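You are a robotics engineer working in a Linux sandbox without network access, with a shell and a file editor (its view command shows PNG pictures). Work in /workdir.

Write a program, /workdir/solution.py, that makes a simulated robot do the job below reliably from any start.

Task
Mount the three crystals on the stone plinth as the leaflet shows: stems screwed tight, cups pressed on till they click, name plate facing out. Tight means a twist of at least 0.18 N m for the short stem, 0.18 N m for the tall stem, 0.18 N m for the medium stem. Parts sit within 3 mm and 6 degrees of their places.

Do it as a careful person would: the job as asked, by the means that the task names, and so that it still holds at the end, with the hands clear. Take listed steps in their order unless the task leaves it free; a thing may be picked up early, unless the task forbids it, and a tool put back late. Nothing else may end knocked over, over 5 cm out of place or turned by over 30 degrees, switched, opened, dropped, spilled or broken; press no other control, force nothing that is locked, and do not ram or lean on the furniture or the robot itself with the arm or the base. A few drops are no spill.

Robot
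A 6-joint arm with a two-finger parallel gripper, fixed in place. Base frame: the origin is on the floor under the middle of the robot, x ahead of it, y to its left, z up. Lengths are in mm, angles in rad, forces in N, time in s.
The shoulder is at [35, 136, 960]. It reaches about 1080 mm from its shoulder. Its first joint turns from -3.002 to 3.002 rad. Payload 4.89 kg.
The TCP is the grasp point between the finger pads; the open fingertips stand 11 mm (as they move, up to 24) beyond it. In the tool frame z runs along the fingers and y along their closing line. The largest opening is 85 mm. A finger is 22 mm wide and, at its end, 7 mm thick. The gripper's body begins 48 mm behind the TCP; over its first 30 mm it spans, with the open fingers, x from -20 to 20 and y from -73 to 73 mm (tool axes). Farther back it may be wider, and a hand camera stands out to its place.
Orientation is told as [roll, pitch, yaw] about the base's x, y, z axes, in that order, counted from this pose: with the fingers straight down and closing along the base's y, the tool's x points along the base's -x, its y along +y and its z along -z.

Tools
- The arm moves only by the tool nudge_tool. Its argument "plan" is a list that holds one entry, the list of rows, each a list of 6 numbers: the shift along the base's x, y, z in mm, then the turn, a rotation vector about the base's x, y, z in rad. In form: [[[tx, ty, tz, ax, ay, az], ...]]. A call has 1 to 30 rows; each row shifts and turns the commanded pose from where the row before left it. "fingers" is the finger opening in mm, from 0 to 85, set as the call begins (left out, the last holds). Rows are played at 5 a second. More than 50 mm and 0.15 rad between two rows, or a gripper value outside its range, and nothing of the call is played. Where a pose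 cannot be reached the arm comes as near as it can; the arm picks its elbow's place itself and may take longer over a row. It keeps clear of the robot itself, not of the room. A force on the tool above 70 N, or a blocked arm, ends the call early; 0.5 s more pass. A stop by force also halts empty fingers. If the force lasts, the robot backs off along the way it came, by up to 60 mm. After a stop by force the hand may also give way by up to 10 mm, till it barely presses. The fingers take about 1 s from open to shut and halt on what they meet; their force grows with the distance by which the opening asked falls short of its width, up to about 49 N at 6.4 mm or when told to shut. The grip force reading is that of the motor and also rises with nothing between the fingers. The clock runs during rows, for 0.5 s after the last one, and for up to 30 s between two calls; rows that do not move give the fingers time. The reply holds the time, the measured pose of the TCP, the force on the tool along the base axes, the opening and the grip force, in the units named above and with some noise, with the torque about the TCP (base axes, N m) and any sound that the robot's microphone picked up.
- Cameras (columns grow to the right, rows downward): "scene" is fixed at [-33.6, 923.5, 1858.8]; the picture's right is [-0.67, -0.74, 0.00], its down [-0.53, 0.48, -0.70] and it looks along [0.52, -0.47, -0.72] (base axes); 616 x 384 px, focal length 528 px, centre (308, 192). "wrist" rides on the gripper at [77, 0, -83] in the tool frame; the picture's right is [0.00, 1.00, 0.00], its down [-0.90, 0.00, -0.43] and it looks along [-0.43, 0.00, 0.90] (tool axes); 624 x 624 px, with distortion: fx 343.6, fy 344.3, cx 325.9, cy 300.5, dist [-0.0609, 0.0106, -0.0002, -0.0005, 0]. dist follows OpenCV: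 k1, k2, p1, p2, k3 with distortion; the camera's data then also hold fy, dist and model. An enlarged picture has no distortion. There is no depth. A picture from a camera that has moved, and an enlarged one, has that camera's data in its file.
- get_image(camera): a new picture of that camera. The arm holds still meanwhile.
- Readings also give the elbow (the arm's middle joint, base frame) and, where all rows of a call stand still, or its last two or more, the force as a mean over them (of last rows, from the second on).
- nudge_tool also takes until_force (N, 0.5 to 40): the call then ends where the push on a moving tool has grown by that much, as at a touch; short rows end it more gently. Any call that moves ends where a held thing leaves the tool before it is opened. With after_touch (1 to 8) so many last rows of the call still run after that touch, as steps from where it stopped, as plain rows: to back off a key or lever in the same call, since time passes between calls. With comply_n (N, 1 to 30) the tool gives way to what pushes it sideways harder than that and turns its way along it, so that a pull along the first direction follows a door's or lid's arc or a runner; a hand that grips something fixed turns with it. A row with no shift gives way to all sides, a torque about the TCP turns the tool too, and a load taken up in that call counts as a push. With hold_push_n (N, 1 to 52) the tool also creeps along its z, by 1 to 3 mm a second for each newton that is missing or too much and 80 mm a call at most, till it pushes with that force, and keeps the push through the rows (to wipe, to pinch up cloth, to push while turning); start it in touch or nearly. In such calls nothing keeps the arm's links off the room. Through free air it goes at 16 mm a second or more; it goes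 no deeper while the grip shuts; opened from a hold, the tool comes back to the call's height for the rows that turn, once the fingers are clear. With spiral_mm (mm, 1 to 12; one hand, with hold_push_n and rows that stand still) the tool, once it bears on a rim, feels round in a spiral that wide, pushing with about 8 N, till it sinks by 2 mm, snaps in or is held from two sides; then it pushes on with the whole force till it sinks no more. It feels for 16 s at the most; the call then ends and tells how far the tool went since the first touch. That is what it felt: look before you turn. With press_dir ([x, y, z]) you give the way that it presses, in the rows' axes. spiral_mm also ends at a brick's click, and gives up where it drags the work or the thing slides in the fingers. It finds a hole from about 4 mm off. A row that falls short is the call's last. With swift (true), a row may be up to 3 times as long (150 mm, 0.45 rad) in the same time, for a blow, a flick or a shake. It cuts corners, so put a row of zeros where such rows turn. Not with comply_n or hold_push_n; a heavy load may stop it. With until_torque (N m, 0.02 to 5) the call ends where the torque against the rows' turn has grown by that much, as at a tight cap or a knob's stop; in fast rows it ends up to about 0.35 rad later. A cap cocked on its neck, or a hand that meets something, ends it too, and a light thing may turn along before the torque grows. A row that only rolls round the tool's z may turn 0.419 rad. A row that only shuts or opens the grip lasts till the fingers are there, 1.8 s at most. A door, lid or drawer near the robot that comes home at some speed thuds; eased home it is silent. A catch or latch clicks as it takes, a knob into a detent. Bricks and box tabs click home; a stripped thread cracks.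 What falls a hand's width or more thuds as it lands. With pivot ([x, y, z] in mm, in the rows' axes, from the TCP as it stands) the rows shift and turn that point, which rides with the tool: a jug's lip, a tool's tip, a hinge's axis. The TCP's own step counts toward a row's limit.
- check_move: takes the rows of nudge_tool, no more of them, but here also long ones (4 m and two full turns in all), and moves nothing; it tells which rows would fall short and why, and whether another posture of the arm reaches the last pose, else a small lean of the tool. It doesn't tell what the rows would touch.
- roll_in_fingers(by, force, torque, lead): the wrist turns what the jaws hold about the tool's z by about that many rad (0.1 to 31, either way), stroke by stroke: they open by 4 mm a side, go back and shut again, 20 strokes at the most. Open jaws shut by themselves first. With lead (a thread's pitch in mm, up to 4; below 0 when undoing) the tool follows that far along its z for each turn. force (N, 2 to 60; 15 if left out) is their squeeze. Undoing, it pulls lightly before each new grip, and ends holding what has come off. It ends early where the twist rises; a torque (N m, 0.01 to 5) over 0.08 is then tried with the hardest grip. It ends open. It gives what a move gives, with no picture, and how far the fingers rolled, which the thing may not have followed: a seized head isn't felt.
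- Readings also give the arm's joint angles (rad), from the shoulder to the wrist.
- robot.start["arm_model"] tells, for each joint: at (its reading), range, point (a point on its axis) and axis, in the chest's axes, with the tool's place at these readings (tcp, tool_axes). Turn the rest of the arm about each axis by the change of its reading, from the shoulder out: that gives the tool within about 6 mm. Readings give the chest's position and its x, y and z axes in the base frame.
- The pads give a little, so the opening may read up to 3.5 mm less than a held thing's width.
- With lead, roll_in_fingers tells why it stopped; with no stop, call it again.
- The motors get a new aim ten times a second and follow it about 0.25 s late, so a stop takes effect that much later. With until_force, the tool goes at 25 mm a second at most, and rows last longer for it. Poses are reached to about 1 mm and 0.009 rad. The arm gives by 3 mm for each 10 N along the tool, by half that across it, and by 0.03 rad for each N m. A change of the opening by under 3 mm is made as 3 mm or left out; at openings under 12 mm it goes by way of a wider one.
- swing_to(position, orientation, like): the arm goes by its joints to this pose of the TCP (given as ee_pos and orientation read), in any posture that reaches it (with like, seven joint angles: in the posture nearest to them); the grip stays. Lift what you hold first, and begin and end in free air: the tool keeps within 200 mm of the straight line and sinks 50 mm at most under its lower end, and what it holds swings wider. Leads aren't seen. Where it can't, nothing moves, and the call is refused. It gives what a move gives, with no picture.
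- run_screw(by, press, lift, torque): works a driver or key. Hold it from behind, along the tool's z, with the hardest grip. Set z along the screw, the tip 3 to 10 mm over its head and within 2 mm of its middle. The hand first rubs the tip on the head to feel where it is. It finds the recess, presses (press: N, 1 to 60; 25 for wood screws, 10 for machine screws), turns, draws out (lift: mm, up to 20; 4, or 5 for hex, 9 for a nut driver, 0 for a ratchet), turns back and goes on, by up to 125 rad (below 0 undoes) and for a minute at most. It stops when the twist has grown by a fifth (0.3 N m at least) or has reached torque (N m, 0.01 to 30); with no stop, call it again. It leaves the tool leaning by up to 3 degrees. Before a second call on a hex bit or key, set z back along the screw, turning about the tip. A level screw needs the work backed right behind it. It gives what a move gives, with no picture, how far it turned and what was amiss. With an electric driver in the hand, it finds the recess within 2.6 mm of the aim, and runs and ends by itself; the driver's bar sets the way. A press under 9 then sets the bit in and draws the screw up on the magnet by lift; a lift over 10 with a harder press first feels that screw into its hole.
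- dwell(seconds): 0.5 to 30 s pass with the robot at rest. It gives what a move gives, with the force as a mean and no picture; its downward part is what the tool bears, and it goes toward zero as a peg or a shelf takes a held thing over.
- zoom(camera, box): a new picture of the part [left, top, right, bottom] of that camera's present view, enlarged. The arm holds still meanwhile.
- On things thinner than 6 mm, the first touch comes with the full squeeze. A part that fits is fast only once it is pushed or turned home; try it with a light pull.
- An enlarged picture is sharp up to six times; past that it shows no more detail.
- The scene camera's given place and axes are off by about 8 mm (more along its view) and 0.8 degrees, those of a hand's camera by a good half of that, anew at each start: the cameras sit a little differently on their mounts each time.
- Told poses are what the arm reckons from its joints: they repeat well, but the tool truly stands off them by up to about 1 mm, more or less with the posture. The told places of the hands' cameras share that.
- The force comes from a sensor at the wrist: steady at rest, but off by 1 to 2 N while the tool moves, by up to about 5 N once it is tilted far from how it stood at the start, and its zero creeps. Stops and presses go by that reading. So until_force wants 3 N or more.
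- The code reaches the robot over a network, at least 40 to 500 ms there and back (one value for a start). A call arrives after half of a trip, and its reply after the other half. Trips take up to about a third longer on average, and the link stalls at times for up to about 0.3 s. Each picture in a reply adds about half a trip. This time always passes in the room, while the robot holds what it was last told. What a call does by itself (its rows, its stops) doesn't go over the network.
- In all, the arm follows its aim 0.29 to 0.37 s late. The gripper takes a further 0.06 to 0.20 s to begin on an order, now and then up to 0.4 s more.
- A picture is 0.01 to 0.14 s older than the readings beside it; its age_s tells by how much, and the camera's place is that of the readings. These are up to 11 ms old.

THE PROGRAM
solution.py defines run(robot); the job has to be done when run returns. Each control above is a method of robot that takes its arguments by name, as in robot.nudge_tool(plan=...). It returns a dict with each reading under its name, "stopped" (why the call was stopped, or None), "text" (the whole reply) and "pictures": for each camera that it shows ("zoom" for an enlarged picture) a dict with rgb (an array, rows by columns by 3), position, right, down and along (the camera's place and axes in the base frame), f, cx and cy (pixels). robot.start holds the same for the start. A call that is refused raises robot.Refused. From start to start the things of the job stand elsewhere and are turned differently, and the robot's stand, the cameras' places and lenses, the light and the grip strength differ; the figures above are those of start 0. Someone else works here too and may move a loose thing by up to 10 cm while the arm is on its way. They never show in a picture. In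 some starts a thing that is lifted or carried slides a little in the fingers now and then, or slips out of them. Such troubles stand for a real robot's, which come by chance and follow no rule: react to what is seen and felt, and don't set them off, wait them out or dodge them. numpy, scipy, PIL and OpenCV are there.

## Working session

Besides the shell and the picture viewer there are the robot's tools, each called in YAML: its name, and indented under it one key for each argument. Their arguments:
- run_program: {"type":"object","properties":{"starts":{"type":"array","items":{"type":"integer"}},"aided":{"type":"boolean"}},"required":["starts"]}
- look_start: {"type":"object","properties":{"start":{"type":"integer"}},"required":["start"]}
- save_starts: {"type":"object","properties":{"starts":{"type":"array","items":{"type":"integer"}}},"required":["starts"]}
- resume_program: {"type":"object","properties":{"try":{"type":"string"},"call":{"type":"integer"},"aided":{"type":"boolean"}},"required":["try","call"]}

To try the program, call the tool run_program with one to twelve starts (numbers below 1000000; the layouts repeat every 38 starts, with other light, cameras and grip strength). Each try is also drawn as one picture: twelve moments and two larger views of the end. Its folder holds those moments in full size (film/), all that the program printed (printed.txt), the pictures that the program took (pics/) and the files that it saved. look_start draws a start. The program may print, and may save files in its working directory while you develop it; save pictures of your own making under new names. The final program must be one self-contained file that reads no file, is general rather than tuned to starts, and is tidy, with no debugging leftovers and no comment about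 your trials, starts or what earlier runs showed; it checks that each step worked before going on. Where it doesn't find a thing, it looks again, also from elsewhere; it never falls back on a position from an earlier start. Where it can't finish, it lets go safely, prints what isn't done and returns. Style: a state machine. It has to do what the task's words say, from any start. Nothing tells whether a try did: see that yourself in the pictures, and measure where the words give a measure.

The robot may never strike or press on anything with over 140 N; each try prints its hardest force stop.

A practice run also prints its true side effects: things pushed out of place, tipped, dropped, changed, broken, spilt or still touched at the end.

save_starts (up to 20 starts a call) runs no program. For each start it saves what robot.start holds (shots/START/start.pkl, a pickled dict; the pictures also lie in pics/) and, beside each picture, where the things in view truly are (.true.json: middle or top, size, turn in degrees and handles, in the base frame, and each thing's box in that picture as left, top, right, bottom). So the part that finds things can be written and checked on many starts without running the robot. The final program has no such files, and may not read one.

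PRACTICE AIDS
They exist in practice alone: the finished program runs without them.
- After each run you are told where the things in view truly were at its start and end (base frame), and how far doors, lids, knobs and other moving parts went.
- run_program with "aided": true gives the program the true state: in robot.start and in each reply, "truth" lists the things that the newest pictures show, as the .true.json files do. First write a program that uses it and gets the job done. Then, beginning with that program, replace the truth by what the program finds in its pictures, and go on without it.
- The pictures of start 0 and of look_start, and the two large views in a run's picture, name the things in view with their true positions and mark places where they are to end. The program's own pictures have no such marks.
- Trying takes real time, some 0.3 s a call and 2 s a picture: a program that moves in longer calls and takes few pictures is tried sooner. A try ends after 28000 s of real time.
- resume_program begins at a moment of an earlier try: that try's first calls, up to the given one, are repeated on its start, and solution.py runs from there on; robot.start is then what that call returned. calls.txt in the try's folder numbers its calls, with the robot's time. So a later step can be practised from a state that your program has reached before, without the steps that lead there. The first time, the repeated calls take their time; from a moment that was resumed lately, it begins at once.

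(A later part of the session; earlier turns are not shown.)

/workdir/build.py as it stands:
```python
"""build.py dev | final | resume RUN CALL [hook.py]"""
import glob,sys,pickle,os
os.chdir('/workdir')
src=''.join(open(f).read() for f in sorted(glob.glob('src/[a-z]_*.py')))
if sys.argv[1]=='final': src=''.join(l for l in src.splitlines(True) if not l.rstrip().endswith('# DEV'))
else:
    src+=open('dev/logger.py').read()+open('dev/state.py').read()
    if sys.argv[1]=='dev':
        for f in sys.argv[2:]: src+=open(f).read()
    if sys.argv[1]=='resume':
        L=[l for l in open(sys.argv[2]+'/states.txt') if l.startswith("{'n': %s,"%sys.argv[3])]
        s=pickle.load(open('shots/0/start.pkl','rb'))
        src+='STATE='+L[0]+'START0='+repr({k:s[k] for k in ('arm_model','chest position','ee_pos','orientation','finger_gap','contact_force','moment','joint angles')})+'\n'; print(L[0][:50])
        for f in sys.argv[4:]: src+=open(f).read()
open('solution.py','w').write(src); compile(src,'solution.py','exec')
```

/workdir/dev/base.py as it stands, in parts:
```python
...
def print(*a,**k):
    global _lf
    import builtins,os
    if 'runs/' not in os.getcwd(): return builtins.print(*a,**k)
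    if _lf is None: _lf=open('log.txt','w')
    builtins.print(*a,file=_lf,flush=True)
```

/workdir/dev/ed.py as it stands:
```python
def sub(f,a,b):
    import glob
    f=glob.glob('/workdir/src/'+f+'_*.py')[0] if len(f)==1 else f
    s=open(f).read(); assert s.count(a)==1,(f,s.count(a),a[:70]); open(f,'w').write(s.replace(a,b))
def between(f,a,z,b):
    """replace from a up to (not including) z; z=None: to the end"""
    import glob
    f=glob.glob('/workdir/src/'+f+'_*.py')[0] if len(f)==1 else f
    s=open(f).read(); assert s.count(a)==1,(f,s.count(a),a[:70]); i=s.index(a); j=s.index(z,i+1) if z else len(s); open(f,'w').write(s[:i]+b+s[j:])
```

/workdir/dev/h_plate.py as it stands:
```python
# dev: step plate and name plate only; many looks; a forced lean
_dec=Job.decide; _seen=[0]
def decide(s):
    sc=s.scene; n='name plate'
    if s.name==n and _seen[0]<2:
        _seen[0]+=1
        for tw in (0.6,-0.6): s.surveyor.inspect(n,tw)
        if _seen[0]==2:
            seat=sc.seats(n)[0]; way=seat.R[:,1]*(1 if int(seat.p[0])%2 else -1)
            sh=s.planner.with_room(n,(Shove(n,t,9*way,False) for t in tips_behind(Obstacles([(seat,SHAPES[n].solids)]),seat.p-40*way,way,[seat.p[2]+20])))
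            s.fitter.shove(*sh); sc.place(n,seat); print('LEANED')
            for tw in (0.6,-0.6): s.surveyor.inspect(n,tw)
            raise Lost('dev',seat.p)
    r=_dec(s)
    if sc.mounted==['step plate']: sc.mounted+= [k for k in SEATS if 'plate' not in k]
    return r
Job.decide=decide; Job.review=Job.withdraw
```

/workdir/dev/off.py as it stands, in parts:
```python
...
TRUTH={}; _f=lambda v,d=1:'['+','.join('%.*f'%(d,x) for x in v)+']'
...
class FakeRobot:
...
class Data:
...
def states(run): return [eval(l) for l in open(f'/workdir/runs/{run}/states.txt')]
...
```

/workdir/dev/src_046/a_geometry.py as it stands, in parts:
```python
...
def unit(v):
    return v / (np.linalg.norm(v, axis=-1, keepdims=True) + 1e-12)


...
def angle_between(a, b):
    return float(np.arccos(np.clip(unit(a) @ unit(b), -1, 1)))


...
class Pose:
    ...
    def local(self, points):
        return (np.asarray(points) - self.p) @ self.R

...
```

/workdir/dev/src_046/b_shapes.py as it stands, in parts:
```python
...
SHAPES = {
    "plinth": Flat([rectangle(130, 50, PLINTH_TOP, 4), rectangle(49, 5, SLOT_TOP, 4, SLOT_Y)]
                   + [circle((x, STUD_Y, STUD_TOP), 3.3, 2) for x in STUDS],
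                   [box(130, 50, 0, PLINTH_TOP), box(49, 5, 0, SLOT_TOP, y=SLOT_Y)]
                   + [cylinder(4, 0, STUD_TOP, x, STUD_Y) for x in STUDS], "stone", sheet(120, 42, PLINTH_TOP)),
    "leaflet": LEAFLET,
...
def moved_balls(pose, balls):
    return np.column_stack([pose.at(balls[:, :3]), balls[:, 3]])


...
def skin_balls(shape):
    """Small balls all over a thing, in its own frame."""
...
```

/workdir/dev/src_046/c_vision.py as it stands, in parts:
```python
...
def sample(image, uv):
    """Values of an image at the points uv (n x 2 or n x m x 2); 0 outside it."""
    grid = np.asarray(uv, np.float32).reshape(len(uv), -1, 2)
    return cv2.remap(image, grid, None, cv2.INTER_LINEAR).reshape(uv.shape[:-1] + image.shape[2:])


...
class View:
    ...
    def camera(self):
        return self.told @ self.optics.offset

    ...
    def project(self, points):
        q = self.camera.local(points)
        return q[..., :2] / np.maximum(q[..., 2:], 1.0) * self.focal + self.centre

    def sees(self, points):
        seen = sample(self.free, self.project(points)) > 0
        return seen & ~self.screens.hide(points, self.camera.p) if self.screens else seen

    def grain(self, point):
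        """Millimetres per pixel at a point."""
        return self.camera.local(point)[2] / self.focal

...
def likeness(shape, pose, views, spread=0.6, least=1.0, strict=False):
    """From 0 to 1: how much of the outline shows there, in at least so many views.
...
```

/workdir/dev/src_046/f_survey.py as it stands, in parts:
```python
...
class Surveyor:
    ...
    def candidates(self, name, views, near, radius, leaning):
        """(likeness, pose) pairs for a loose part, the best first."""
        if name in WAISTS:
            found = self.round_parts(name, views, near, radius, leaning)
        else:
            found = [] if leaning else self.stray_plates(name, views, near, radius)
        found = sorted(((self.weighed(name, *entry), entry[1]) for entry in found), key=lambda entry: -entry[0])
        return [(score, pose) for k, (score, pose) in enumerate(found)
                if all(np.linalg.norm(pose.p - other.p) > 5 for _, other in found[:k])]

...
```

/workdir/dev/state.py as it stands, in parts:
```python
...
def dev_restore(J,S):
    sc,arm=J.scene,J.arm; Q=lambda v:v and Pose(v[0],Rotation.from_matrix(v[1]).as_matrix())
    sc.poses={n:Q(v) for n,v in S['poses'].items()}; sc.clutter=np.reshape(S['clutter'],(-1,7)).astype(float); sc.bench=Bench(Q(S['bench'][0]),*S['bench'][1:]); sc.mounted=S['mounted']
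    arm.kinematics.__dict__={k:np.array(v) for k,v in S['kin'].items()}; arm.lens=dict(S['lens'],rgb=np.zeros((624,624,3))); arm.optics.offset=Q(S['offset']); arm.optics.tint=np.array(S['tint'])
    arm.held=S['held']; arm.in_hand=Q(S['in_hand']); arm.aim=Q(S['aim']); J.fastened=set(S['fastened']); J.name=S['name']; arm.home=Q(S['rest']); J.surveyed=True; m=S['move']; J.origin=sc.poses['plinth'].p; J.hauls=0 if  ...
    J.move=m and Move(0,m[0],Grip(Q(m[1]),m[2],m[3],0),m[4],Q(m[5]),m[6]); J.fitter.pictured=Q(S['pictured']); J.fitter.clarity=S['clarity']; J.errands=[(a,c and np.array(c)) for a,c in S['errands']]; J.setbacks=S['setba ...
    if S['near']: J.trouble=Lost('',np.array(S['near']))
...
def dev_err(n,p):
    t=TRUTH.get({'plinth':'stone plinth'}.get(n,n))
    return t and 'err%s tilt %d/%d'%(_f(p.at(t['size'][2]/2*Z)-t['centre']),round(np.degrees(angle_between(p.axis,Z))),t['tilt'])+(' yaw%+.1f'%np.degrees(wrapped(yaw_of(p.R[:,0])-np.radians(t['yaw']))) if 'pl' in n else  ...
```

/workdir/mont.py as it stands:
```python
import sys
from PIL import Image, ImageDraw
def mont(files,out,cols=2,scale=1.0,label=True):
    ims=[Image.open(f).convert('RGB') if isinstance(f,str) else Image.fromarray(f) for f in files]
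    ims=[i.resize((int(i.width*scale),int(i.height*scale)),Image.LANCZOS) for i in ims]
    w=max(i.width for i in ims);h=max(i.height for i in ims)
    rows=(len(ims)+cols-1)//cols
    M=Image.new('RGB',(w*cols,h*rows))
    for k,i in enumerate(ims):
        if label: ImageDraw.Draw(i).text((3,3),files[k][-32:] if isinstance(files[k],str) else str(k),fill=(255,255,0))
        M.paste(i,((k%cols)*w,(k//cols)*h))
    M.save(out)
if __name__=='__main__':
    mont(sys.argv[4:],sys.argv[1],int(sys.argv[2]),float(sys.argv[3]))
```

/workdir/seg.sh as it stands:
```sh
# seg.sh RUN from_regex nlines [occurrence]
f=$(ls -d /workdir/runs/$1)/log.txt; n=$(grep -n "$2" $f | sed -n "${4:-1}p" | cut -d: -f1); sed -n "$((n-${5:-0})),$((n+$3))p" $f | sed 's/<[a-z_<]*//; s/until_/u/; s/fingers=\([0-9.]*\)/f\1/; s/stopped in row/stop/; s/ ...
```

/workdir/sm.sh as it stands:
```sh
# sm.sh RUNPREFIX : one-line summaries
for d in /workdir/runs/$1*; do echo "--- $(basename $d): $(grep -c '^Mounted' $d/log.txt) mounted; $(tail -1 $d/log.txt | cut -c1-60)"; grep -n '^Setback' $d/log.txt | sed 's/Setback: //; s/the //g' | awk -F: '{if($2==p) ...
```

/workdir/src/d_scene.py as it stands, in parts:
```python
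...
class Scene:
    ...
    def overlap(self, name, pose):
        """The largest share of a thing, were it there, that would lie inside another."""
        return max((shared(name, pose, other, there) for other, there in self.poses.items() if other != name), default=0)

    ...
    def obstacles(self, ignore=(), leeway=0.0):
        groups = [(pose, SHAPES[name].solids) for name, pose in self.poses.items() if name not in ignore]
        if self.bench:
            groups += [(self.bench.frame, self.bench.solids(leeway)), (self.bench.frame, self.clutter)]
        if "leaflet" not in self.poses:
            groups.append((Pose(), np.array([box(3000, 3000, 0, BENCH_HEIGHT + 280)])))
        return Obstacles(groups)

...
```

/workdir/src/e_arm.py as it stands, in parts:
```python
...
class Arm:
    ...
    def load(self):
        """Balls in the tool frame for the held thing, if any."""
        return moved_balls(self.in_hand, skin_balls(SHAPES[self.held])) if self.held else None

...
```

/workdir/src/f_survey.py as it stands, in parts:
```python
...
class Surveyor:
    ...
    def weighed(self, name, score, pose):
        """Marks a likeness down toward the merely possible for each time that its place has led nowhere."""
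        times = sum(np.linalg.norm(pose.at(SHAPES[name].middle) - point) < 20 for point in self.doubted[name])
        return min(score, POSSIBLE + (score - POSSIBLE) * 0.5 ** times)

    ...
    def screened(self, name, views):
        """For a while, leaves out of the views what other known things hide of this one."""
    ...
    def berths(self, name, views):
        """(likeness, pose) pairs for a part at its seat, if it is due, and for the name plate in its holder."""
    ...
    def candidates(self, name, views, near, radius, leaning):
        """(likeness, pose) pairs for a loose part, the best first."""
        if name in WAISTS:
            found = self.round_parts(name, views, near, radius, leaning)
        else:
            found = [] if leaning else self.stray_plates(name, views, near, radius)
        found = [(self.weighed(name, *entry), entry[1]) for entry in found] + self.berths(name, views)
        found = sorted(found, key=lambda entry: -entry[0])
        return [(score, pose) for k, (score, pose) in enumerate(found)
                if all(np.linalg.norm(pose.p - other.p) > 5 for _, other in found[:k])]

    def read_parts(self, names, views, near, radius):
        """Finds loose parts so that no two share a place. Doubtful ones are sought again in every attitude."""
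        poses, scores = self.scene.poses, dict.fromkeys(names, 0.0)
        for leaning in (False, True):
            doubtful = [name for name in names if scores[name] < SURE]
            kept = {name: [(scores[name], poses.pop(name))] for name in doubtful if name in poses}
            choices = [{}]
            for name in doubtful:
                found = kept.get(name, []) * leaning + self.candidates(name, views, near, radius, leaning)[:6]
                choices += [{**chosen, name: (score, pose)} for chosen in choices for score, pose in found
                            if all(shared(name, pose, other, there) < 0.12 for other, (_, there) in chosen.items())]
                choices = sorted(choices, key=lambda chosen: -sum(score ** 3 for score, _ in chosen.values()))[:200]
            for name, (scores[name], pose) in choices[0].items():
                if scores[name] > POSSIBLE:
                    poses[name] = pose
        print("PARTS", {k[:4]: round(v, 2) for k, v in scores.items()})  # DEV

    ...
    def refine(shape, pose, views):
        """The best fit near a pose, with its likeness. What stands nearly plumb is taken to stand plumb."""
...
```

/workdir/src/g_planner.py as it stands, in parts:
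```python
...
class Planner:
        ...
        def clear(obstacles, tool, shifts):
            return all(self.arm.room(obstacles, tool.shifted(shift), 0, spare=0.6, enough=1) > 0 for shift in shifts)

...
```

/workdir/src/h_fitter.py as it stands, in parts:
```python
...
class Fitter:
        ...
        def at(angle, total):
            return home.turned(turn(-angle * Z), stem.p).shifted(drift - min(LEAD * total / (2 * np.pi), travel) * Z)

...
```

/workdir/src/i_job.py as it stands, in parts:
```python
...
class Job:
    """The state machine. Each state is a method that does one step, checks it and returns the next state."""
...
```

```bash
cd /workdir && cat > /tmp/e.py <<'EOF'
exec(open('/workdir/dev/ed.py').read())
sub('f','''        found = [(self.weighed(name, *entry), entry[1]) for entry in found] + self.berths(name, views)
        found = sorted(found, key=lambda entry: -entry[0])
''','''        found = sorted(((self.weighed(name, *entry), entry[1]) for entry in found), key=lambda entry: -entry[0])
''')
sub('f','''                found = kept.get(name, []) * leaning + self.candidates(name, views, near, radius, leaning)[:6]
''','''                found = self.candidates(name, views, near, radius, leaning)[:6]
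                found += kept.get(name, []) if leaning else self.berths(name, views)
''')
EOF
python /tmp/e.py; python build.py dev dev/h_plate.py
```

```text
(no output)
```

run_program:
  starts: [91,97,55,58,68,85]
  aided: true

```text
start 91: the program ran to its end; ended at 669 s after 350 calls; force stops 0; side effects: none; picture: runs/050_start91/film.png
truly, at the start (base frame, mm): stone plinth middle [722.0, 297.0, 764.0], turned -92.0 degrees; step plate middle [580.0, 290.0, 761.0], turned -67.0 degrees; name plate middle [794.0, -4.0, 765.0], turned -96.0 degrees; rose quartz ball middle [710.0, 115.0, 764.0], turned 13.0 degrees; amethyst point middle [580.0, 13.0, 778.0], turned 163.0 degrees; selenite tower middle [558.0, 93.0, 774.0], turned 49.0 degrees; short stem middle [816.0, 354.0, 753.0], turned -126.0 degrees; claw cup middle [836.0, 644.0, 757.0], turned 172.0 degrees; tall stem middle [857.0, 508.0, 753.0], turned 106.0 degrees; deep cup middle [693.0, 584.0, 766.0], turned -69.0 degrees; medium stem middle [545.0, 515.0, 753.0], turned -69.0 degrees; wide cup middle [622.0, 654.0, 750.0], turned 132.0 degrees; crystal board middle [719.0, 4.0, 749.0], turned -96.0 degrees
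truly, at the end (base frame, mm): stone plinth middle [722.0, 297.0, 764.0], turned -92.0 degrees; step plate middle [737.0, 296.0, 776.0], turned -92.0 degrees; name plate middle [687.0, 298.0, 789.0], turned -92.0 degrees; rose quartz ball middle [710.0, 115.0, 764.0], turned 13.0 degrees; amethyst point middle [580.0, 13.0, 778.0], turned 163.0 degrees; selenite tower middle [558.0, 93.0, 774.0], turned 49.0 degrees; short stem middle [816.0, 354.0, 753.0], turned -126.0 degrees; claw cup middle [836.0, 644.0, 757.0], turned 172.0 degrees; tall stem middle [857.0, 508.0, 753.0], turned 106.0 degrees; deep cup middle [693.0, 584.0, 766.0], turned -69.0 degrees; medium stem middle [545.0, 515.0, 753.0], turned -69.0 degrees; wide cup middle [622.0, 654.0, 750.0], turned 132.0 degrees; crystal board middle [764.0, -3.0, 749.0], turned -89.0 degrees

start 97: the program ran to its end; ended at 410 s after 218 calls; force stops 0; side effects: none; picture: runs/050_start97/film.png
truly, at the start (base frame, mm): stone plinth middle [712.0, -363.0, 764.0], turned -130.0 degrees; step plate middle [627.0, -230.0, 761.0], turned -143.0 degrees; name plate middle [617.0, -596.0, 765.0], turned -109.0 degrees; rose quartz ball middle [424.0, -448.0, 764.0], turned -29.0 degrees; amethyst point middle [796.0, -460.0, 778.0], turned -140.0 degrees; selenite tower middle [752.0, -544.0, 774.0], turned 120.0 degrees; short stem middle [913.0, -285.0, 753.0], turned 19.0 degrees; claw cup middle [1043.0, -290.0, 757.0], turned 164.0 degrees; tall stem middle [880.0, -386.0, 753.0], turned 51.0 degrees; deep cup middle [1065.0, -78.0, 756.0], turned 174.0 degrees; medium stem middle [930.0, -157.0, 760.0], turned -23.0 degrees; wide cup middle [843.0, -49.0, 760.0], turned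 106.0 degrees
truly, at the end (base frame, mm): stone plinth middle [712.0, -363.0, 764.0], turned -130.0 degrees; step plate middle [722.0, -372.0, 776.0], turned -131.0 degrees; name plate middle [684.0, -339.0, 789.0], turned -130.0 degrees; rose quartz ball middle [424.0, -448.0, 764.0], turned -29.0 degrees; amethyst point middle [796.0, -460.0, 778.0], turned -140.0 degrees; selenite tower middle [752.0, -544.0, 774.0], turned 120.0 degrees; short stem middle [913.0, -285.0, 753.0], turned 19.0 degrees; claw cup middle [1043.0, -290.0, 757.0], turned 164.0 degrees; tall stem middle [880.0, -386.0, 753.0], turned 51.0 degrees; deep cup middle [1065.0, -78.0, 756.0], turned 174.0 degrees; medium stem middle [930.0, -157.0, 760.0], turned -23.0 degrees; wide cup middle [843.0, -49.0, 760.0], turned 106.0 degrees

start 55: the program ran to its end; ended at 652 s after 346 calls; force stops 1, the hardest at 70 N; side effects: none; picture: runs/050_start55/film.png
truly, at the start (base frame, mm): stone plinth middle [760.0, 62.0, 764.0], turned -100.0 degrees; step plate middle [640.0, 80.0, 761.0], turned -90.0 degrees; name plate middle [777.0, -250.0, 765.0], turned -122.0 degrees; rose quartz ball middle [597.0, -119.0, 764.0], turned 170.0 degrees; amethyst point middle [675.0, -242.0, 788.0], turned -167.0 degrees; selenite tower middle [862.0, -192.0, 774.0], turned -55.0 degrees; short stem middle [864.0, 285.0, 753.0], turned 7.0 degrees; claw cup middle [958.0, 378.0, 757.0], turned -116.0 degrees; tall stem middle [881.0, 214.0, 753.0], turned 76.0 degrees; deep cup middle [869.0, 65.0, 756.0], turned 180.0 degrees; medium stem middle [556.0, 115.0, 753.0], turned -131.0 degrees; wide cup middle [583.0, 330.0, 750.0], turned 178.0 degrees; plate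 rest middle [640.0, 80.0, 749.0], turned -90.0 degrees; peg board middle [740.0, 335.0, 749.0], turned -90.0 degrees
truly, at the end (base frame, mm): stone plinth middle [760.0, 62.0, 764.0], turned -100.0 degrees; step plate middle [773.0, 60.0, 776.0], turned -100.0 degrees; name plate middle [724.0, 68.0, 789.0], turned -100.0 degrees; rose quartz ball middle [597.0, -119.0, 764.0], turned 170.0 degrees; amethyst point middle [675.0, -242.0, 788.0], turned -167.0 degrees; selenite tower middle [862.0, -192.0, 774.0], turned -55.0 degrees; short stem middle [864.0, 285.0, 753.0], turned 7.0 degrees; claw cup middle [958.0, 378.0, 757.0], turned -116.0 degrees; tall stem middle [881.0, 214.0, 753.0], turned 76.0 degrees; deep cup middle [869.0, 65.0, 756.0], turned 180.0 degrees; medium stem middle [556.0, 115.0, 754.0], turned -131.0 degrees; wide cup middle [583.0, 330.0, 750.0], turned 178.0 degrees; plate rest middle [640.0, 80.0, 749.0], turned -90.0 degrees; peg board middle [740.0, 335.0, 749.0], turned -90.0 degrees

start 58: the program ran to its end; ended at 420 s after 218 calls; force stops 0; side effects: none; picture: runs/050_start58/film.png
truly, at the start (base frame, mm): stone plinth middle [760.0, 197.0, 764.0], turned -70.0 degrees; step plate middle [573.0, 271.0, 761.0], turned -98.0 degrees; name plate middle [765.0, -25.0, 765.0], turned -90.0 degrees; rose quartz ball middle [579.0, -161.0, 764.0], turned -93.0 degrees; amethyst point middle [511.0, 38.0, 778.0], turned 180.0 degrees; selenite tower middle [865.0, -130.0, 774.0], turned -20.0 degrees; short stem middle [549.0, 525.0, 753.0], turned 168.0 degrees; claw cup middle [581.0, 645.0, 757.0], turned -136.0 degrees; tall stem middle [781.0, 606.0, 753.0], turned -39.0 degrees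; deep cup middle [715.0, 433.0, 766.0], turned -74.0 degrees; medium stem middle [702.0, 370.0, 753.0], turned -113.0 degrees; wide cup middle [803.0, 474.0, 753.0], turned 39.0 degrees; plate rest middle [573.0, 271.0, 749.0], turned -98.0 degrees; peg board middle [690.0, 485.0, 749.0], turned -90.0 degrees
truly, at the end (base frame, mm): stone plinth middle [760.0, 197.0, 764.0], turned -70.0 degrees; step plate middle [773.0, 202.0, 776.0], turned -70.0 degrees; name plate middle [726.0, 185.0, 789.0], turned -70.0 degrees; rose quartz ball middle [579.0, -161.0, 764.0], turned -93.0 degrees; amethyst point middle [511.0, 38.0, 778.0], turned 180.0 degrees; selenite tower middle [865.0, -130.0, 774.0], turned -20.0 degrees; short stem middle [549.0, 525.0, 753.0], turned 168.0 degrees; claw cup middle [581.0, 645.0, 757.0], turned -136.0 degrees; tall stem middle [781.0, 606.0, 753.0], turned -39.0 degrees; deep cup middle [715.0, 433.0, 766.0], turned -74.0 degrees; medium stem middle [702.0, 370.0, 754.0], turned -113.0 degrees; wide cup middle [803.0, 474.0, 753.0], turned 39.0 degrees; plate rest middle [573.0, 271.0, 749.0], turned -98.0 degrees; peg board middle [690.0, 485.0, 749.0], turned -90.0 degrees

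start 68: the program ran to its end; ended at 490 s after 294 calls; force stops 0; side effects: none; picture: runs/050_start68/film.png
truly, at the start (base frame, mm): stone plinth middle [875.0, 31.0, 764.0], turned -76.0 degrees; step plate middle [689.0, -5.0, 761.0], turned -98.0 degrees; name plate middle [939.0, -238.0, 765.0], turned -92.0 degrees; rose quartz ball middle [649.0, -310.0, 764.0], turned 77.0 degrees; amethyst point middle [598.0, 32.0, 778.0], turned 92.0 degrees; selenite tower middle [701.0, -239.0, 758.0], turned -99.0 degrees; short stem middle [635.0, 152.0, 753.0], turned 88.0 degrees; claw cup middle [799.0, 423.0, 757.0], turned 52.0 degrees; tall stem middle [731.0, 187.0, 758.0], turned -61.0 degrees; deep cup middle [627.0, 259.0, 756.0], turned -59.0 degrees; medium stem middle [647.0, 336.0, 753.0], turned -102.0 degrees; wide cup middle [825.0, 279.0, 760.0], turned -123.0 degrees; blue lead middle [705.0, 540.0, 743.0]
truly, at the end (base frame, mm): stone plinth middle [875.0, 31.0, 764.0], turned -76.0 degrees; step plate middle [889.0, 34.0, 776.0], turned -76.0 degrees; name plate middle [840.0, 22.0, 789.0], turned -76.0 degrees; rose quartz ball middle [649.0, -310.0, 764.0], turned 77.0 degrees; amethyst point middle [598.0, 32.0, 778.0], turned 92.0 degrees; selenite tower middle [701.0, -239.0, 758.0], turned -99.0 degrees; short stem middle [635.0, 152.0, 753.0], turned 88.0 degrees; claw cup middle [799.0, 423.0, 757.0], turned 52.0 degrees; tall stem middle [731.0, 187.0, 758.0], turned -61.0 degrees; deep cup middle [627.0, 259.0, 756.0], turned -59.0 degrees; medium stem middle [647.0, 336.0, 753.0], turned -102.0 degrees; wide cup middle [825.0, 279.0, 760.0], turned -123.0 degrees; blue lead middle [705.0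, 540.0, 743.0]

start 85: the program ran to its end; ended at 1120 s after 546 calls; force stops 0; side effects: none; picture: runs/050_start85/film.png
truly, at the start (base frame, mm): stone plinth middle [828.0, 320.0, 764.0], turned 90.0 degrees; step plate middle [614.0, 229.0, 761.0], turned -68.0 degrees; name plate middle [765.0, 25.0, 765.0], turned -90.0 degrees; rose quartz ball middle [841.0, 93.0, 764.0], turned 14.0 degrees; amethyst point middle [606.0, -82.0, 778.0], turned -155.0 degrees; selenite tower middle [697.0, -118.0, 774.0], turned -55.0 degrees; short stem middle [733.0, 642.0, 762.0], turned 58.0 degrees; claw cup middle [576.0, 403.0, 757.0], turned 45.0 degrees; tall stem middle [685.0, 385.0, 753.0], turned -22.0 degrees; deep cup middle [586.0, 639.0, 756.0], turned -81.0 degrees; medium stem middle [733.0, 313.0, 753.0], turned -138.0 degrees; wide cup middle [539.0, 528.0, 750.0], turned -13.0 degrees; plate rest middle [614.0, 229.0, 749.0], turned -68.0 degrees
truly, at the end (base frame, mm): stone plinth middle [828.0, 320.0, 764.0], turned 90.0 degrees; step plate middle [814.0, 319.0, 776.0], turned -90.0 degrees; name plate middle [864.0, 320.0, 789.0], turned 90.0 degrees; rose quartz ball middle [841.0, 93.0, 764.0], turned 14.0 degrees; amethyst point middle [606.0, -82.0, 778.0], turned -155.0 degrees; selenite tower middle [697.0, -118.0, 774.0], turned -55.0 degrees; short stem middle [733.0, 642.0, 762.0], turned 58.0 degrees; claw cup middle [576.0, 403.0, 757.0], turned 45.0 degrees; tall stem middle [685.0, 385.0, 753.0], turned -22.0 degrees; deep cup middle [586.0, 639.0, 756.0], turned -81.0 degrees; medium stem middle [733.0, 313.0, 753.0], turned -138.0 degrees; wide cup middle [539.0, 528.0, 750.0], turned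 -13.0 degrees; plate rest middle [614.0, 229.0, 749.0], turned -68.0 degrees
```

```bash
cd /workdir && for s in 91 55; do echo "--- $s"; grep '^INSPECT\|^LAST\|^Setback\|^MOVE\|^PARTS\|^LOWER\|^FELT\|^Mounted\|^LEANED\|^CRASH\|stop [0-9]*: [^t]' runs/050_start$s/log.txt | sed 's/name plate/np/; s/ \[[-0-9. ]*\] err/ err/' | cut -c1-110; done
```

```text
--- 91
PARTS {'shor': 0.43, 'tall': 0.56, 'medi': 0.53, 'claw': 0.5, 'deep': 0.56, 'wide': 0.52, 'rose': 0.87, 'amet'
INSPECT step plate 0.76 err[0.7,0.3,0.7] tilt 0/0 yaw-179.8
MOVE step plate True w 44 slant 0 open 60 merit 11.8 [736. 297. 774.] 1.0
LAST LOOK step plate 0.1 0.76 err[0.7,0.3,0.7] tilt 0/0 yaw-179.8
LOWERED step plate 2.8
INSPECT step plate 0.73 err[-0.4,0.8,0.4] tilt 0/0 yaw-179.4
Mounted: step plate.
INSPECT np 0.81 err[0.2,0.9,0.6] tilt 0/0 yaw-179.4
INSPECT np 0.34 err[0.3,0.6,0.2] tilt 0/0 yaw-179.5
Setback: the np is not where it was.
PARTS {}
INSPECT np 0.68 err[-108.8,304.5,9.5] tilt 8/0 yaw-172.7
INSPECT np 0.63 err[-111.7,305.9,7.5] tilt 25/0 yaw-175.6
INSPECT np 0.63 err[-110.5,299.1,15.3] tilt 0/0 yaw-176.5
LEANED
INSPECT np 0.17 err[-109.8,303.9,17.6] tilt 0/0 yaw+4.3
Setback: the np is not where it was.
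PARTS {'name': 0.54}
INSPECT np 0.65 err[12.3,-19.8,-5.3] tilt 136/0 yaw-179.6
Setback: the np had to be pushed clear.
INSPECT np 0.66 err[13.7,-9.5,-4.6] tilt 143/11 yaw+179.8
Setback: the fingers met something beside the np.
INSPECT np 0.62 err[12.6,-8.6,-4.1] tilt 139/11 yaw+179.8
Setback: the fingers met something beside the np.
INSPECT np 0.73 err[14.5,-7.8,-3.1] tilt 147/11 yaw+179.8
MOVE np False w 3 slant 135 open 13 merit 6.4 [862. 208. 785.] 0.0
LAST LOOK np 2.5 0.3 err[14.5,-7.8,-3.1] tilt 147/11 yaw+179.8
Setback: the fingers met something on their way to the np.
INSPECT np 0.61 err[15.5,1.3,-2.5] tilt 134/11 yaw+180.0
Setback: the np had to be pushed clear.
INSPECT np 0.6 err[13.7,26.7,-11.1] tilt 115/11 yaw+180.0
Setback: the np had to be pushed clear.
INSPECT np 0.17 err[11.6,69.2,-11.6] tilt 109/11 yaw+179.6
Setback: the np is not where it was.
PARTS {}
INSPECT np 0.87 err[0.5,-0.0,0.5] tilt 12/11 yaw+0.2
MOVE np True w 3 slant 0 open 19 merit 18.8 [686. 298. 774.] 1.0
LAST LOOK np 0.8 0.71 err[0.5,-0.0,0.5] tilt 12/11 yaw+0.2
LOWERED np 0.1
INSPECT np 0.86 err[-0.5,0.7,0.3] tilt 0/0 yaw+0.6
Mounted: np.
--- 55
PARTS {'shor': 0.3, 'tall': 0.5, 'medi': 0.46, 'claw': 0.47, 'deep': 0.56, 'wide': 0.56, 'rose': 0.84, 'amet':
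INSPECT step plate 0.53 err[-1.2,-0.1,-0.7] tilt 0/0 yaw-179.8
MOVE step plate True w 44 slant 0 open 60 merit 11.8 [772.  59. 774.] 1.0
LAST LOOK step plate 1.4 0.72 err[-1.2,-0.1,-0.7] tilt 0/0 yaw-179.8
LOWERED step plate 1.5
INSPECT step plate 0.64 err[-0.9,-0.1,0.4] tilt 0/0 yaw+179.6
Mounted: step plate.
INSPECT np 0.79 err[-1.5,0.4,-1.6] tilt 0/0 yaw-179.7
INSPECT np 0.71 err[-1.4,0.0,-1.9] tilt 0/0 yaw-179.9
INSPECT np 0.8 err[-0.9,0.1,-2.2] tilt 0/0 yaw-179.7
MOVE np True w 3 slant 0 open 19 merit 18.0 [723.  68. 774.] 1.0
LAST LOOK np 1.4 0.84 err[-1.5,0.4,-1.6] tilt 0/0 yaw-179.7
LOWERED np 6.1
INSPECT np 0.52 err[0.6,-1.3,-3.0] tilt 180/0 yaw-0.2
INSPECT np 0.5 err[-0.9,-0.8,-3.3] tilt 173/0 yaw-0.1
INSPECT np 0.06 err[-0.9,-0.2,-2.6] tilt 174/0 yaw-0.6
Setback: the np is not where it was.
PARTS {'name': 0.67}
INSPECT np 0.62 err[61.5,-323.7,-34.7] tilt 118/0 yaw-21.9
Setback: the np had to be pushed clear.
INSPECT np 0.15 err[22.4,-385.3,-34.3] tilt 116/0 yaw-22.2
Setback: the np is not where it was.
PARTS {'name': 0.49}
INSPECT np 0.43 err[126.1,480.3,-47.7] tilt 93/0 yaw-79.8
Setback: the arm was held up on its way (stopped in row 7: the force on the tool passed its limit at 70 N (the
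INSPECT np 0.4 err[126.8,481.4,-49.5] tilt 89/0 yaw-79.1
Setback: the np is not where it was.
PARTS {'name': np.float64(0.52)}
INSPECT np 0.7 err[-0.4,-0.7,-3.4] tilt 0/0 yaw-0.5
INSPECT plinth 0.73 err[-1.7,-0.2,0.2] tilt 0/0 yaw-0.3
MOVE np True w 3 slant 0 open 19 merit 17.4 [723.  68. 774.] 1.0
LAST LOOK np 1.4 0.86 err[-0.4,-0.7,-3.4] tilt 0/0 yaw-0.5
LOWERED np 5.5
INSPECT np 0.76 err[-1.1,-0.1,-0.6] tilt 6/6 yaw-0.4
INSPECT plinth 0.72 err[-1.7,-0.2,0.2] tilt 0/0 yaw-0.3
MOVE np True w 3 slant 0 open 19 merit 19.0 [723.  68. 774.] 1.0
LAST LOOK np 1.6 0.84 err[-1.1,-0.1,-0.6] tilt 6/6 yaw-0.4
LOWERED np -1.2
INSPECT np 0.77 err[-0.6,0.2,-2.0] tilt 0/0 yaw-0.2
Mounted: np.
```

```bash
cd /workdir && for s in 97 58 68 85; do echo "--- $s"; grep '^INSPECT name\|^Setback\|^MOVE name\|^Mounted: name\|^LEANED\|^CRASH' runs/050_start$s/log.txt | sed 's/name plate/np/; s/ \[[-0-9. ]*\] err/ err/; s/INSPECT np//; s/Setback: the//' | cut -c1-60 | head -24 | paste - -; done; W=250 ./seg.sh 050_start55 'passed its limit' 1 1 4
```

```text
--- 97
 0.9 err[0.1,-0.5,-0.8] tilt 0/0 yaw+0.3	 0.9 err[-0.1,-0.5,-0.6] tilt 0/0 yaw+0.3
 0.84 err[-0.4,-0.2,-0.4] tilt 0/0 yaw+0.4	MOVE np True w 3 slant 0 open 19 merit 19.3 [ 684. -340.  77
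 0.9 err[0.3,-0.6,-0.9] tilt 0/0 yaw-0.1	 0.81 err[0.6,-3.5,-4.4] tilt 0/0 yaw-0.1
 0.8 err[0.3,-0.5,-0.7] tilt 0/0 yaw-0.0	LEANED
 0.84 err[-1.6,0.6,0.2] tilt 13/6 yaw-0.3	 0.86 err[-1.3,0.8,-0.5] tilt 13/6 yaw-0.3
Setback: dev.	 0.86 err[-0.8,0.8,-0.7] tilt 13/6 yaw-0.3
MOVE np True w 3 slant 0 open 19 merit 19.2 [ 684. -339.  77	 0.8 err[0.1,-0.8,-2.4] tilt 0/0 yaw-0.3
Mounted: np.	
--- 58
 0.88 err[-0.0,-1.4,0.3] tilt 0/0 yaw-0.1	 0.88 err[0.3,-1.2,0.1] tilt 0/0 yaw-0.1
 0.87 err[0.1,-1.4,-0.1] tilt 0/0 yaw+0.0	MOVE np True w 3 slant 0 open 19 merit 19.5 [727. 184. 774.]
 0.86 err[-0.1,-1.6,0.3] tilt 0/0 yaw-0.2	 0.87 err[0.2,-1.7,-0.3] tilt 0/0 yaw-0.2
 0.8 err[0.7,-1.5,-1.7] tilt 0/0 yaw-0.1	LEANED
 0.82 err[-1.4,-1.6,0.0] tilt 0/6 yaw-0.2	 0.7 err[-1.7,-1.6,0.3] tilt 0/6 yaw-0.2
Setback: dev.	 0.75 err[-1.4,-1.7,0.1] tilt 0/6 yaw-0.2
MOVE np True w 3 slant 0 open 19 merit 19.6 [726. 183. 774.]	 0.77 err[1.4,-0.6,-2.8] tilt 0/0 yaw-0.3
Mounted: np.	
--- 68
 0.85 err[-0.7,0.5,-0.7] tilt 0/0 yaw-179.5	 0.86 err[-0.7,0.4,-0.7] tilt 0/0 yaw-179.5
 0.86 err[-0.7,0.4,-0.5] tilt 0/0 yaw-179.5	MOVE np True w 3 slant 0 open 19 merit 17.9 [840.  23. 773.]
 0.54 err[-0.8,0.5,-0.4] tilt 180/0 yaw+0.1	 0.21 err[-2.8,0.3,-0.3] tilt 172/0 yaw+0.1
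 np is not where it was.	 0.75 err[92.6,-262.8,-46.2] tilt 0/0 yaw-15.6
re is no way to take the np.	 0.77 err[89.9,-256.5,-44.5] tilt 0/0 yaw-15.6
 np had to be pushed clear.	 0.04 err[91.2,-180.1,-36.8] tilt 0/0 yaw-18.1
 np is not where it was.	 0.78 err[-0.4,0.5,-1.8] tilt 0/0 yaw+0.1
MOVE np True w 3 slant 0 open 19 merit 17.9 [840.  23. 773.]	 0.87 err[0.0,0.8,-0.8] tilt 0/0 yaw+0.0
Mounted: np.	
--- 85
 0.87 err[0.7,-0.4,-0.4] tilt 0/0 yaw-0.0	 0.88 err[0.5,-0.3,0.0] tilt 0/0 yaw-0.0
 0.88 err[0.5,-0.4,0.2] tilt 0/0 yaw-0.0	MOVE np True w 3 slant 0 open 19 merit 18.4 [864. 320. 774.]
 0.87 err[0.5,-0.5,0.4] tilt 0/0 yaw+0.1	 0.88 err[0.6,-0.3,0.3] tilt 0/0 yaw+0.1
 0.85 err[1.3,-0.5,-1.3] tilt 0/0 yaw+0.1	LEANED
 0.86 err[-0.7,-0.6,0.2] tilt 13/6 yaw-0.1	 0.82 err[-0.9,-0.6,-0.3] tilt 13/6 yaw-0.0
Setback: dev.	 0.66 err[-88.9,-270.9,-34.8] tilt 115/6 yaw+0.2
MOVE np False w 30 slant 7 open 40 merit 9.1 [538. 736. 742.	 np is no longer where it was.
 0.64 err[-88.8,-269.0,-34.4] tilt 115/6 yaw+0.2	MOVE np False w 30 slant 0 open 40 merit 7.8 [562. 718. 742.
 fingers did not close on the np.	 0.65 err[-91.7,-271.3,-35.9] tilt 114/6 yaw+0.3
 np had to be pushed clear.	 0.0 err[-57.3,-304.8,-38.4] tilt 113/6 yaw+0.2
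 np is not where it was.	 0.48 err[-263.2,-321.0,-38.7] tilt 91/6 yaw-179.6
MOVE np False w 30 slant 38 open 46 merit 6.7 [765. -12. 795	 fingers did not close on the np.
MISFIT name plate 511.9 -31.6 2.393
== make_room name plate (call 236, cpu 219, real 807)
#237 fingers 1 f0.0| [688.5,576.0,869.2] [-0.825,0.207,1.790] F[-1.3,-0.8,0.4] M[0.05,-0.15,0.00] g0.0/36 
#238 travel 30 | [834.2,539.3,929.1] [0.267,0.462,-1.153] F[-0.5,0.1,0.6] M[-0.12,-0.07,-0.10] g0.0/36 
#239 travel 7 | [849.8,535.9,831.2] [0.005,0.606,-1.560] F[-0.8,-0.3,1.9] M[-0.16,-0.09,-0.10] g0.0/0 stops so far: 1, the hardest at 70 N; stop 7: the force on the tool passed its limit at 70 N (the readings are from after the stop)
Setback: the arm was held up on its way (stop 7: the force on the tool passed its limit at 70 N (the readings are from after the stop); the commanded pose is now the measured one).
```

```bash
cd /workdir && sed -n '/^def likeness/,/^def [a-km-z]/p' src/c_vision.py
```

```text
def likeness(shape, pose, views, spread=0.6, least=1.0, strict=False):
    """From 0 to 1: how much of the outline shows there, in at least so many views.

    Its colour must be right too; for pale things only if strict, as the hand's shadow dulls them from close by.
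    """
    found = traces(views, shape, pose, 3 * spread)
    if not found:
        return 0.0
    edge = sum(trace.found(spread) for trace in found) / (sum(trace.weights.sum() for trace in found) + 3)
    patch = pose.at(shape.patch)
    tones = np.concatenate([t.view.colour(t.colour, patch)[t.view.sees(patch)] for t in found])
    excused = shape.colour in ("white", "stone", "pink") and not strict
    colour = max(ramp(tones.sum() / (len(tones) + 1e-6), 0.15, 0.7), 0.85 * excused)
    return float(edge * colour * min(1.0, len(tones) / len(patch) / least))


def sweep(shape, views, spots, attitudes, grain, keep, count=4, allowed=lambda pose: True):
```

```bash
cd /workdir && ls -d runs/*/pics | cut -d/ -f2 | cut -d_ -f1 | uniq -c | paste -s; cat > dev/np_collect.py <<'EOF'
exec(open('/workdir/dev/off.py').read())
out=[]
for d in sorted(glob.glob('/workdir/runs/*/pics.pkl')):
    run=d.split('/')[-2]
    if not glob.glob(f'/workdir/runs/{run}/pics/*zoom.png') or not os.path.exists(f'/workdir/runs/{run}/states.txt'): continue
    try: S=states(run); rec=pickle.load(open(d,'rb'))
    except Exception as e: continue
    if len(rec)!=len(glob.glob(f'/workdir/runs/{run}/pics/*zoom.png')): print('skip',run); continue
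    off=S[0]['n'] if rec[0]['n']<S[0]['n']-100 else 0
    for a,b in zip(S,S[1:]):
        if a['state']=='locate' and b['name']=='name plate' and 'name plate' in a['poses'] and 'name plate' not in a['mounted']:
            ks=[k for k,r in enumerate(rec) if a['n']<r['n']+off<=b['n']]
            if ks: out.append((run,a,ks))
pickle.dump(out,open('/workdir/dev/np_cases.pkl','wb')); print(len(out))
EOF
OMP_NUM_THREADS=1 timeout 550 python dev/np_collect.py
```

```text
     10 044	     10 045	      1 046	     10 047	      2 048	     10 049	      6 050
skip 046_start61
181
```

```bash
cd /workdir && cat > dev/np_lib.py <<'EOF'
exec(open('/workdir/dev/off.py').read())
CASES=pickle.load(open('/workdir/dev/np_cases.pkl','rb')); _D={}
def case(i):
    run,a,ks=CASES[i]
    if run not in _D: _D.clear(); _D[run]=Data('/workdir/runs/'+run)
    D=_D[run]; J=Job(FakeRobot(D.start)); dev_restore(J,a); D.arm.optics=J.arm.optics; TRUTH.clear(); TRUTH.update(D.rec[ks[-1]]['truth'])
    return J,[D.view(k) for k in ks[-3:]]
EOF
cat > /tmp/t.py <<'EOF'
exec(open('/workdir/dev/np_lib.py').read())
n='name plate'; sh=SHAPES[n]; R=[]
def rip(pose,views,heights):
    points = pose.at([(x, -1.5, z) for z in heights for x in np.arange(-32, 32, 0.5)]); found=[]
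    for view in views:
        seen = view.sees(points)
        if seen.mean() > 0.6 and -unit(pose.local(view.camera.p))[1] > max(0.25, 0.65 * view.grain(pose.p)):
            light = np.log(sample(view.rgb, view.project(points)).mean(1) + 12).reshape(len(heights), -1)
            ripple = ndimage.uniform_filter1d(light, 3) - ndimage.uniform_filter1d(light, 17)
            found.append(np.median(np.abs(ripple.ravel()[seen])))
    return np.mean(found) if found else np.nan
for i in range(int(sys.argv[1]),len(CASES),2):
    J,views=case(i); sc=J.scene; p=sc.poses[n]
    with J.surveyor.screened(n,views):
        s,q=J.surveyor.refine(sh,p,views); s4=likeness(sh,q,views,0.3)
        rp=[rip(q,views,h) for h in ((21,22.5,24),(4,5.5,7),(27.5,28.3))]
    err=np.linalg.norm(q.at(sh.middle)-TRUTH[n]['centre'])
    gap=sc.obstacles((n,)).gap(moved_balls(q,skin_balls(sh)))
    R.append((i,CASES[i][0],err,s,s4,rp,gap,sc.overlap(n,q),q.at(skin_balls(sh)[:,:3])[:,2].min()-sc.bench.level,np.degrees(angle_between(q.axis,Z)),q.R[2,1],dev_err(n,q)))
pickle.dump(R,open('/tmp/r%s.pkl'%sys.argv[1],'wb'))
EOF
(OMP_NUM_THREADS=1 timeout 550 python /tmp/t.py 0 &  OMP_NUM_THREADS=1 timeout 550 python /tmp/t.py 1; wait); python - <<'EOF'
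import pickle,numpy as np
R=sorted(pickle.load(open('/tmp/r0.pkl','rb'))+pickle.load(open('/tmp/r1.pkl','rb')))
T=[r for r in R if r[2]<5]
print(len(T),'true s',np.percentile([r[3] for r in T],[0,5,25,50]).round(2),'s3',np.percentile([r[4] for r in T],[0,5,25,50]).round(2),'title',np.nanpercentile([r[5][0] for r in T],[0,5,25,50]).round(3),'low',np.nanpercentile([r[5][1] for r in T],[50,95,100]).round(3),'top',np.nanpercentile([r[5][2] for r in T],[50,95,100]).round(3),'unseen',sum(np.isnan(r[5][0]) for r in T))
for r in R:
    if r[2]>=5 or abs(r[10])>0.3: print(r[0],r[1][:3]+r[1][9:],'err%.0f s%.2f %.2f'%r[2:5],np.round(r[5],2),'gap%.1f ov%.2f low%.0f tilt%.0f ny%.1f'%r[6:11])
EOF
```

```text
135 true s [0.52 0.69 0.82 0.86] s3 [0.43 0.54 0.68 0.75] title [0.003 0.096 0.185 0.234] low [0.016 0.028 0.281] top [0.011 0.037 0.309] unseen 24
2 04461 err1 s0.85 0.78 [nan nan nan] gap-0.5 ov0.00 low0 tilt89 ny1.0
3 04461 err1 s0.83 0.65 [nan nan nan] gap-1.3 ov0.00 low-1 tilt86 ny1.0
4 04461 err1 s0.85 0.72 [nan nan nan] gap-0.1 ov0.00 low0 tilt91 ny1.0
48 04781 err7 s0.79 0.74 [0.1   nan 0.13] gap-5.5 ov0.40 low5 tilt0 ny-0.0
96 04991 err25 s0.35 0.30 [0.17 0.01 0.01] gap11.7 ov0.00 low50 tilt0 ny0.0
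97 04991 err456 s0.44 0.39 [0.01 0.01 0.01] gap0.3 ov0.00 low1 tilt7 ny0.1
98 04991 err26 s0.45 0.38 [nan nan nan] gap-1.4 ov0.00 low33 tilt167 ny0.2
99 04991 err20 s0.43 0.35 [nan nan nan] gap0.7 ov0.00 low36 tilt164 ny0.3
100 04991 err8 s0.59 0.53 [nan nan nan] gap-0.1 ov0.00 low35 tilt167 ny0.2
101 04991 err7 s0.64 0.55 [nan nan nan] gap-1.3 ov0.00 low33 tilt163 ny0.3
102 04991 err7 s0.51 0.42 [nan nan nan] gap-1.6 ov0.00 low33 tilt159 ny0.4
103 04991 err7 s0.58 0.52 [nan nan nan] gap-2.1 ov0.00 low32 tilt162 ny0.3
104 04991 err613 s0.47 0.39 [nan nan nan] gap0.1 ov0.00 low1 tilt175 ny-0.1
105 04991 err496 s0.48 0.44 [nan nan nan] gap-10.3 ov0.00 low-10 tilt110 ny0.9
106 04991 err494 s0.34 0.28 [nan nan nan] gap-8.1 ov0.00 low-8 tilt104 ny1.0
107 04991 err339 s0.21 0.17 [nan nan nan] gap2.5 ov0.00 low3 tilt169 ny-0.2
108 04991 err314 s0.63 0.49 [nan nan nan] gap2.1 ov0.00 low21 tilt178 ny-0.0
109 04991 err317 s0.63 0.58 [nan nan nan] gap4.3 ov0.00 low23 tilt172 ny0.1
110 04991 err321 s0.65 0.61 [nan nan nan] gap-2.0 ov0.00 low16 tilt171 ny-0.2
111 04991 err386 s0.05 0.03 [nan nan nan] gap13.6 ov0.00 low14 tilt169 ny-0.2
112 04991 err320 s0.57 0.52 [nan nan nan] gap-5.8 ov0.60 low-0 tilt180 ny0.0
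113 04991 err319 s0.55 0.49 [nan nan nan] gap1.0 ov0.00 low19 tilt169 ny0.2
132 05055 err331 s0.62 0.57 [nan nan nan] gap-1.5 ov0.20 low6 tilt118 ny0.9
133 05055 err387 s0.15 0.12 [nan nan nan] gap-1.6 ov0.15 low7 tilt116 ny0.9
134 05055 err499 s0.43 0.37 [nan nan nan] gap-1.6 ov0.00 low-1 tilt93 ny1.0
135 05055 err500 s0.40 0.34 [nan nan nan] gap-3.9 ov0.00 low-3 tilt89 ny1.0
145 05068 err276 s0.74 0.60 [nan nan nan] gap-11.3 ov0.60 low-11 tilt0 ny0.0
146 05068 err275 s0.77 0.69 [nan nan nan] gap-9.6 ov0.40 low-9 tilt0 ny0.0
147 05068 err205 s0.03 0.03 [nan nan nan] gap-1.9 ov0.15 low-1 tilt0 ny0.0
152 05085 err287 s0.66 0.57 [nan nan nan] gap-1.8 ov0.35 low6 tilt115 ny0.9
153 05085 err285 s0.64 0.54 [nan nan nan] gap-1.7 ov0.35 low7 tilt115 ny0.9
154 05085 err289 s0.65 0.49 [nan nan nan] gap-4.6 ov0.68 low5 tilt114 ny0.9
155 05085 err312 s0.00 0.00 [nan nan nan] gap1.9 ov0.00 low2 tilt113 ny0.9
156 05085 err417 s0.48 0.39 [nan nan nan] gap-5.2 ov0.62 low7 tilt90 ny1.0
157 05085 err412 s0.60 0.52 [nan nan nan] gap-9.3 ov1.00 low1 tilt92 ny1.0
158 05085 err475 s0.47 0.44 [nan nan nan] gap-13.8 ov0.00 low-13 tilt62 ny0.9
159 05085 err309 s0.73 0.68 [nan nan nan] gap0.8 ov0.00 low7 tilt118 ny0.9
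160 05085 err306 s0.60 0.54 [nan nan nan] gap-2.3 ov0.00 low8 tilt138 ny0.7
161 05085 err253 s0.03 0.02 [nan nan nan] gap-1.8 ov0.00 low5 tilt118 ny0.9
162 05085 err381 s0.52 0.47 [nan nan nan] gap-3.2 ov0.60 low7 tilt94 ny1.0
163 05085 err367 s0.00 0.00 [nan nan nan] gap-2.1 ov0.00 low-2 tilt93 ny1.0
167 05091 err324 s0.69 0.51 [nan nan nan] gap-15.3 ov0.88 low15 tilt8 ny0.1
168 05091 err24 s0.64 0.61 [nan nan nan] gap-2.6 ov0.00 low7 tilt136 ny0.7
169 05091 err17 s0.66 0.59 [nan nan nan] gap6.7 ov0.00 low7 tilt143 ny0.6
170 05091 err17 s0.61 0.53 [nan nan nan] gap7.7 ov0.00 low8 tilt139 ny0.7
171 05091 err17 s0.73 0.67 [nan nan nan] gap-0.4 ov0.00 low8 tilt147 ny0.5
172 05091 err16 s0.61 0.50 [nan nan nan] gap10.2 ov0.00 low11 tilt134 ny0.7
173 05091 err32 s0.60 0.54 [nan nan nan] gap5.1 ov0.00 low6 tilt115 ny0.9
174 05091 err71 s0.17 0.15 [nan nan nan] gap5.7 ov0.00 low6 tilt110 ny0.9
```

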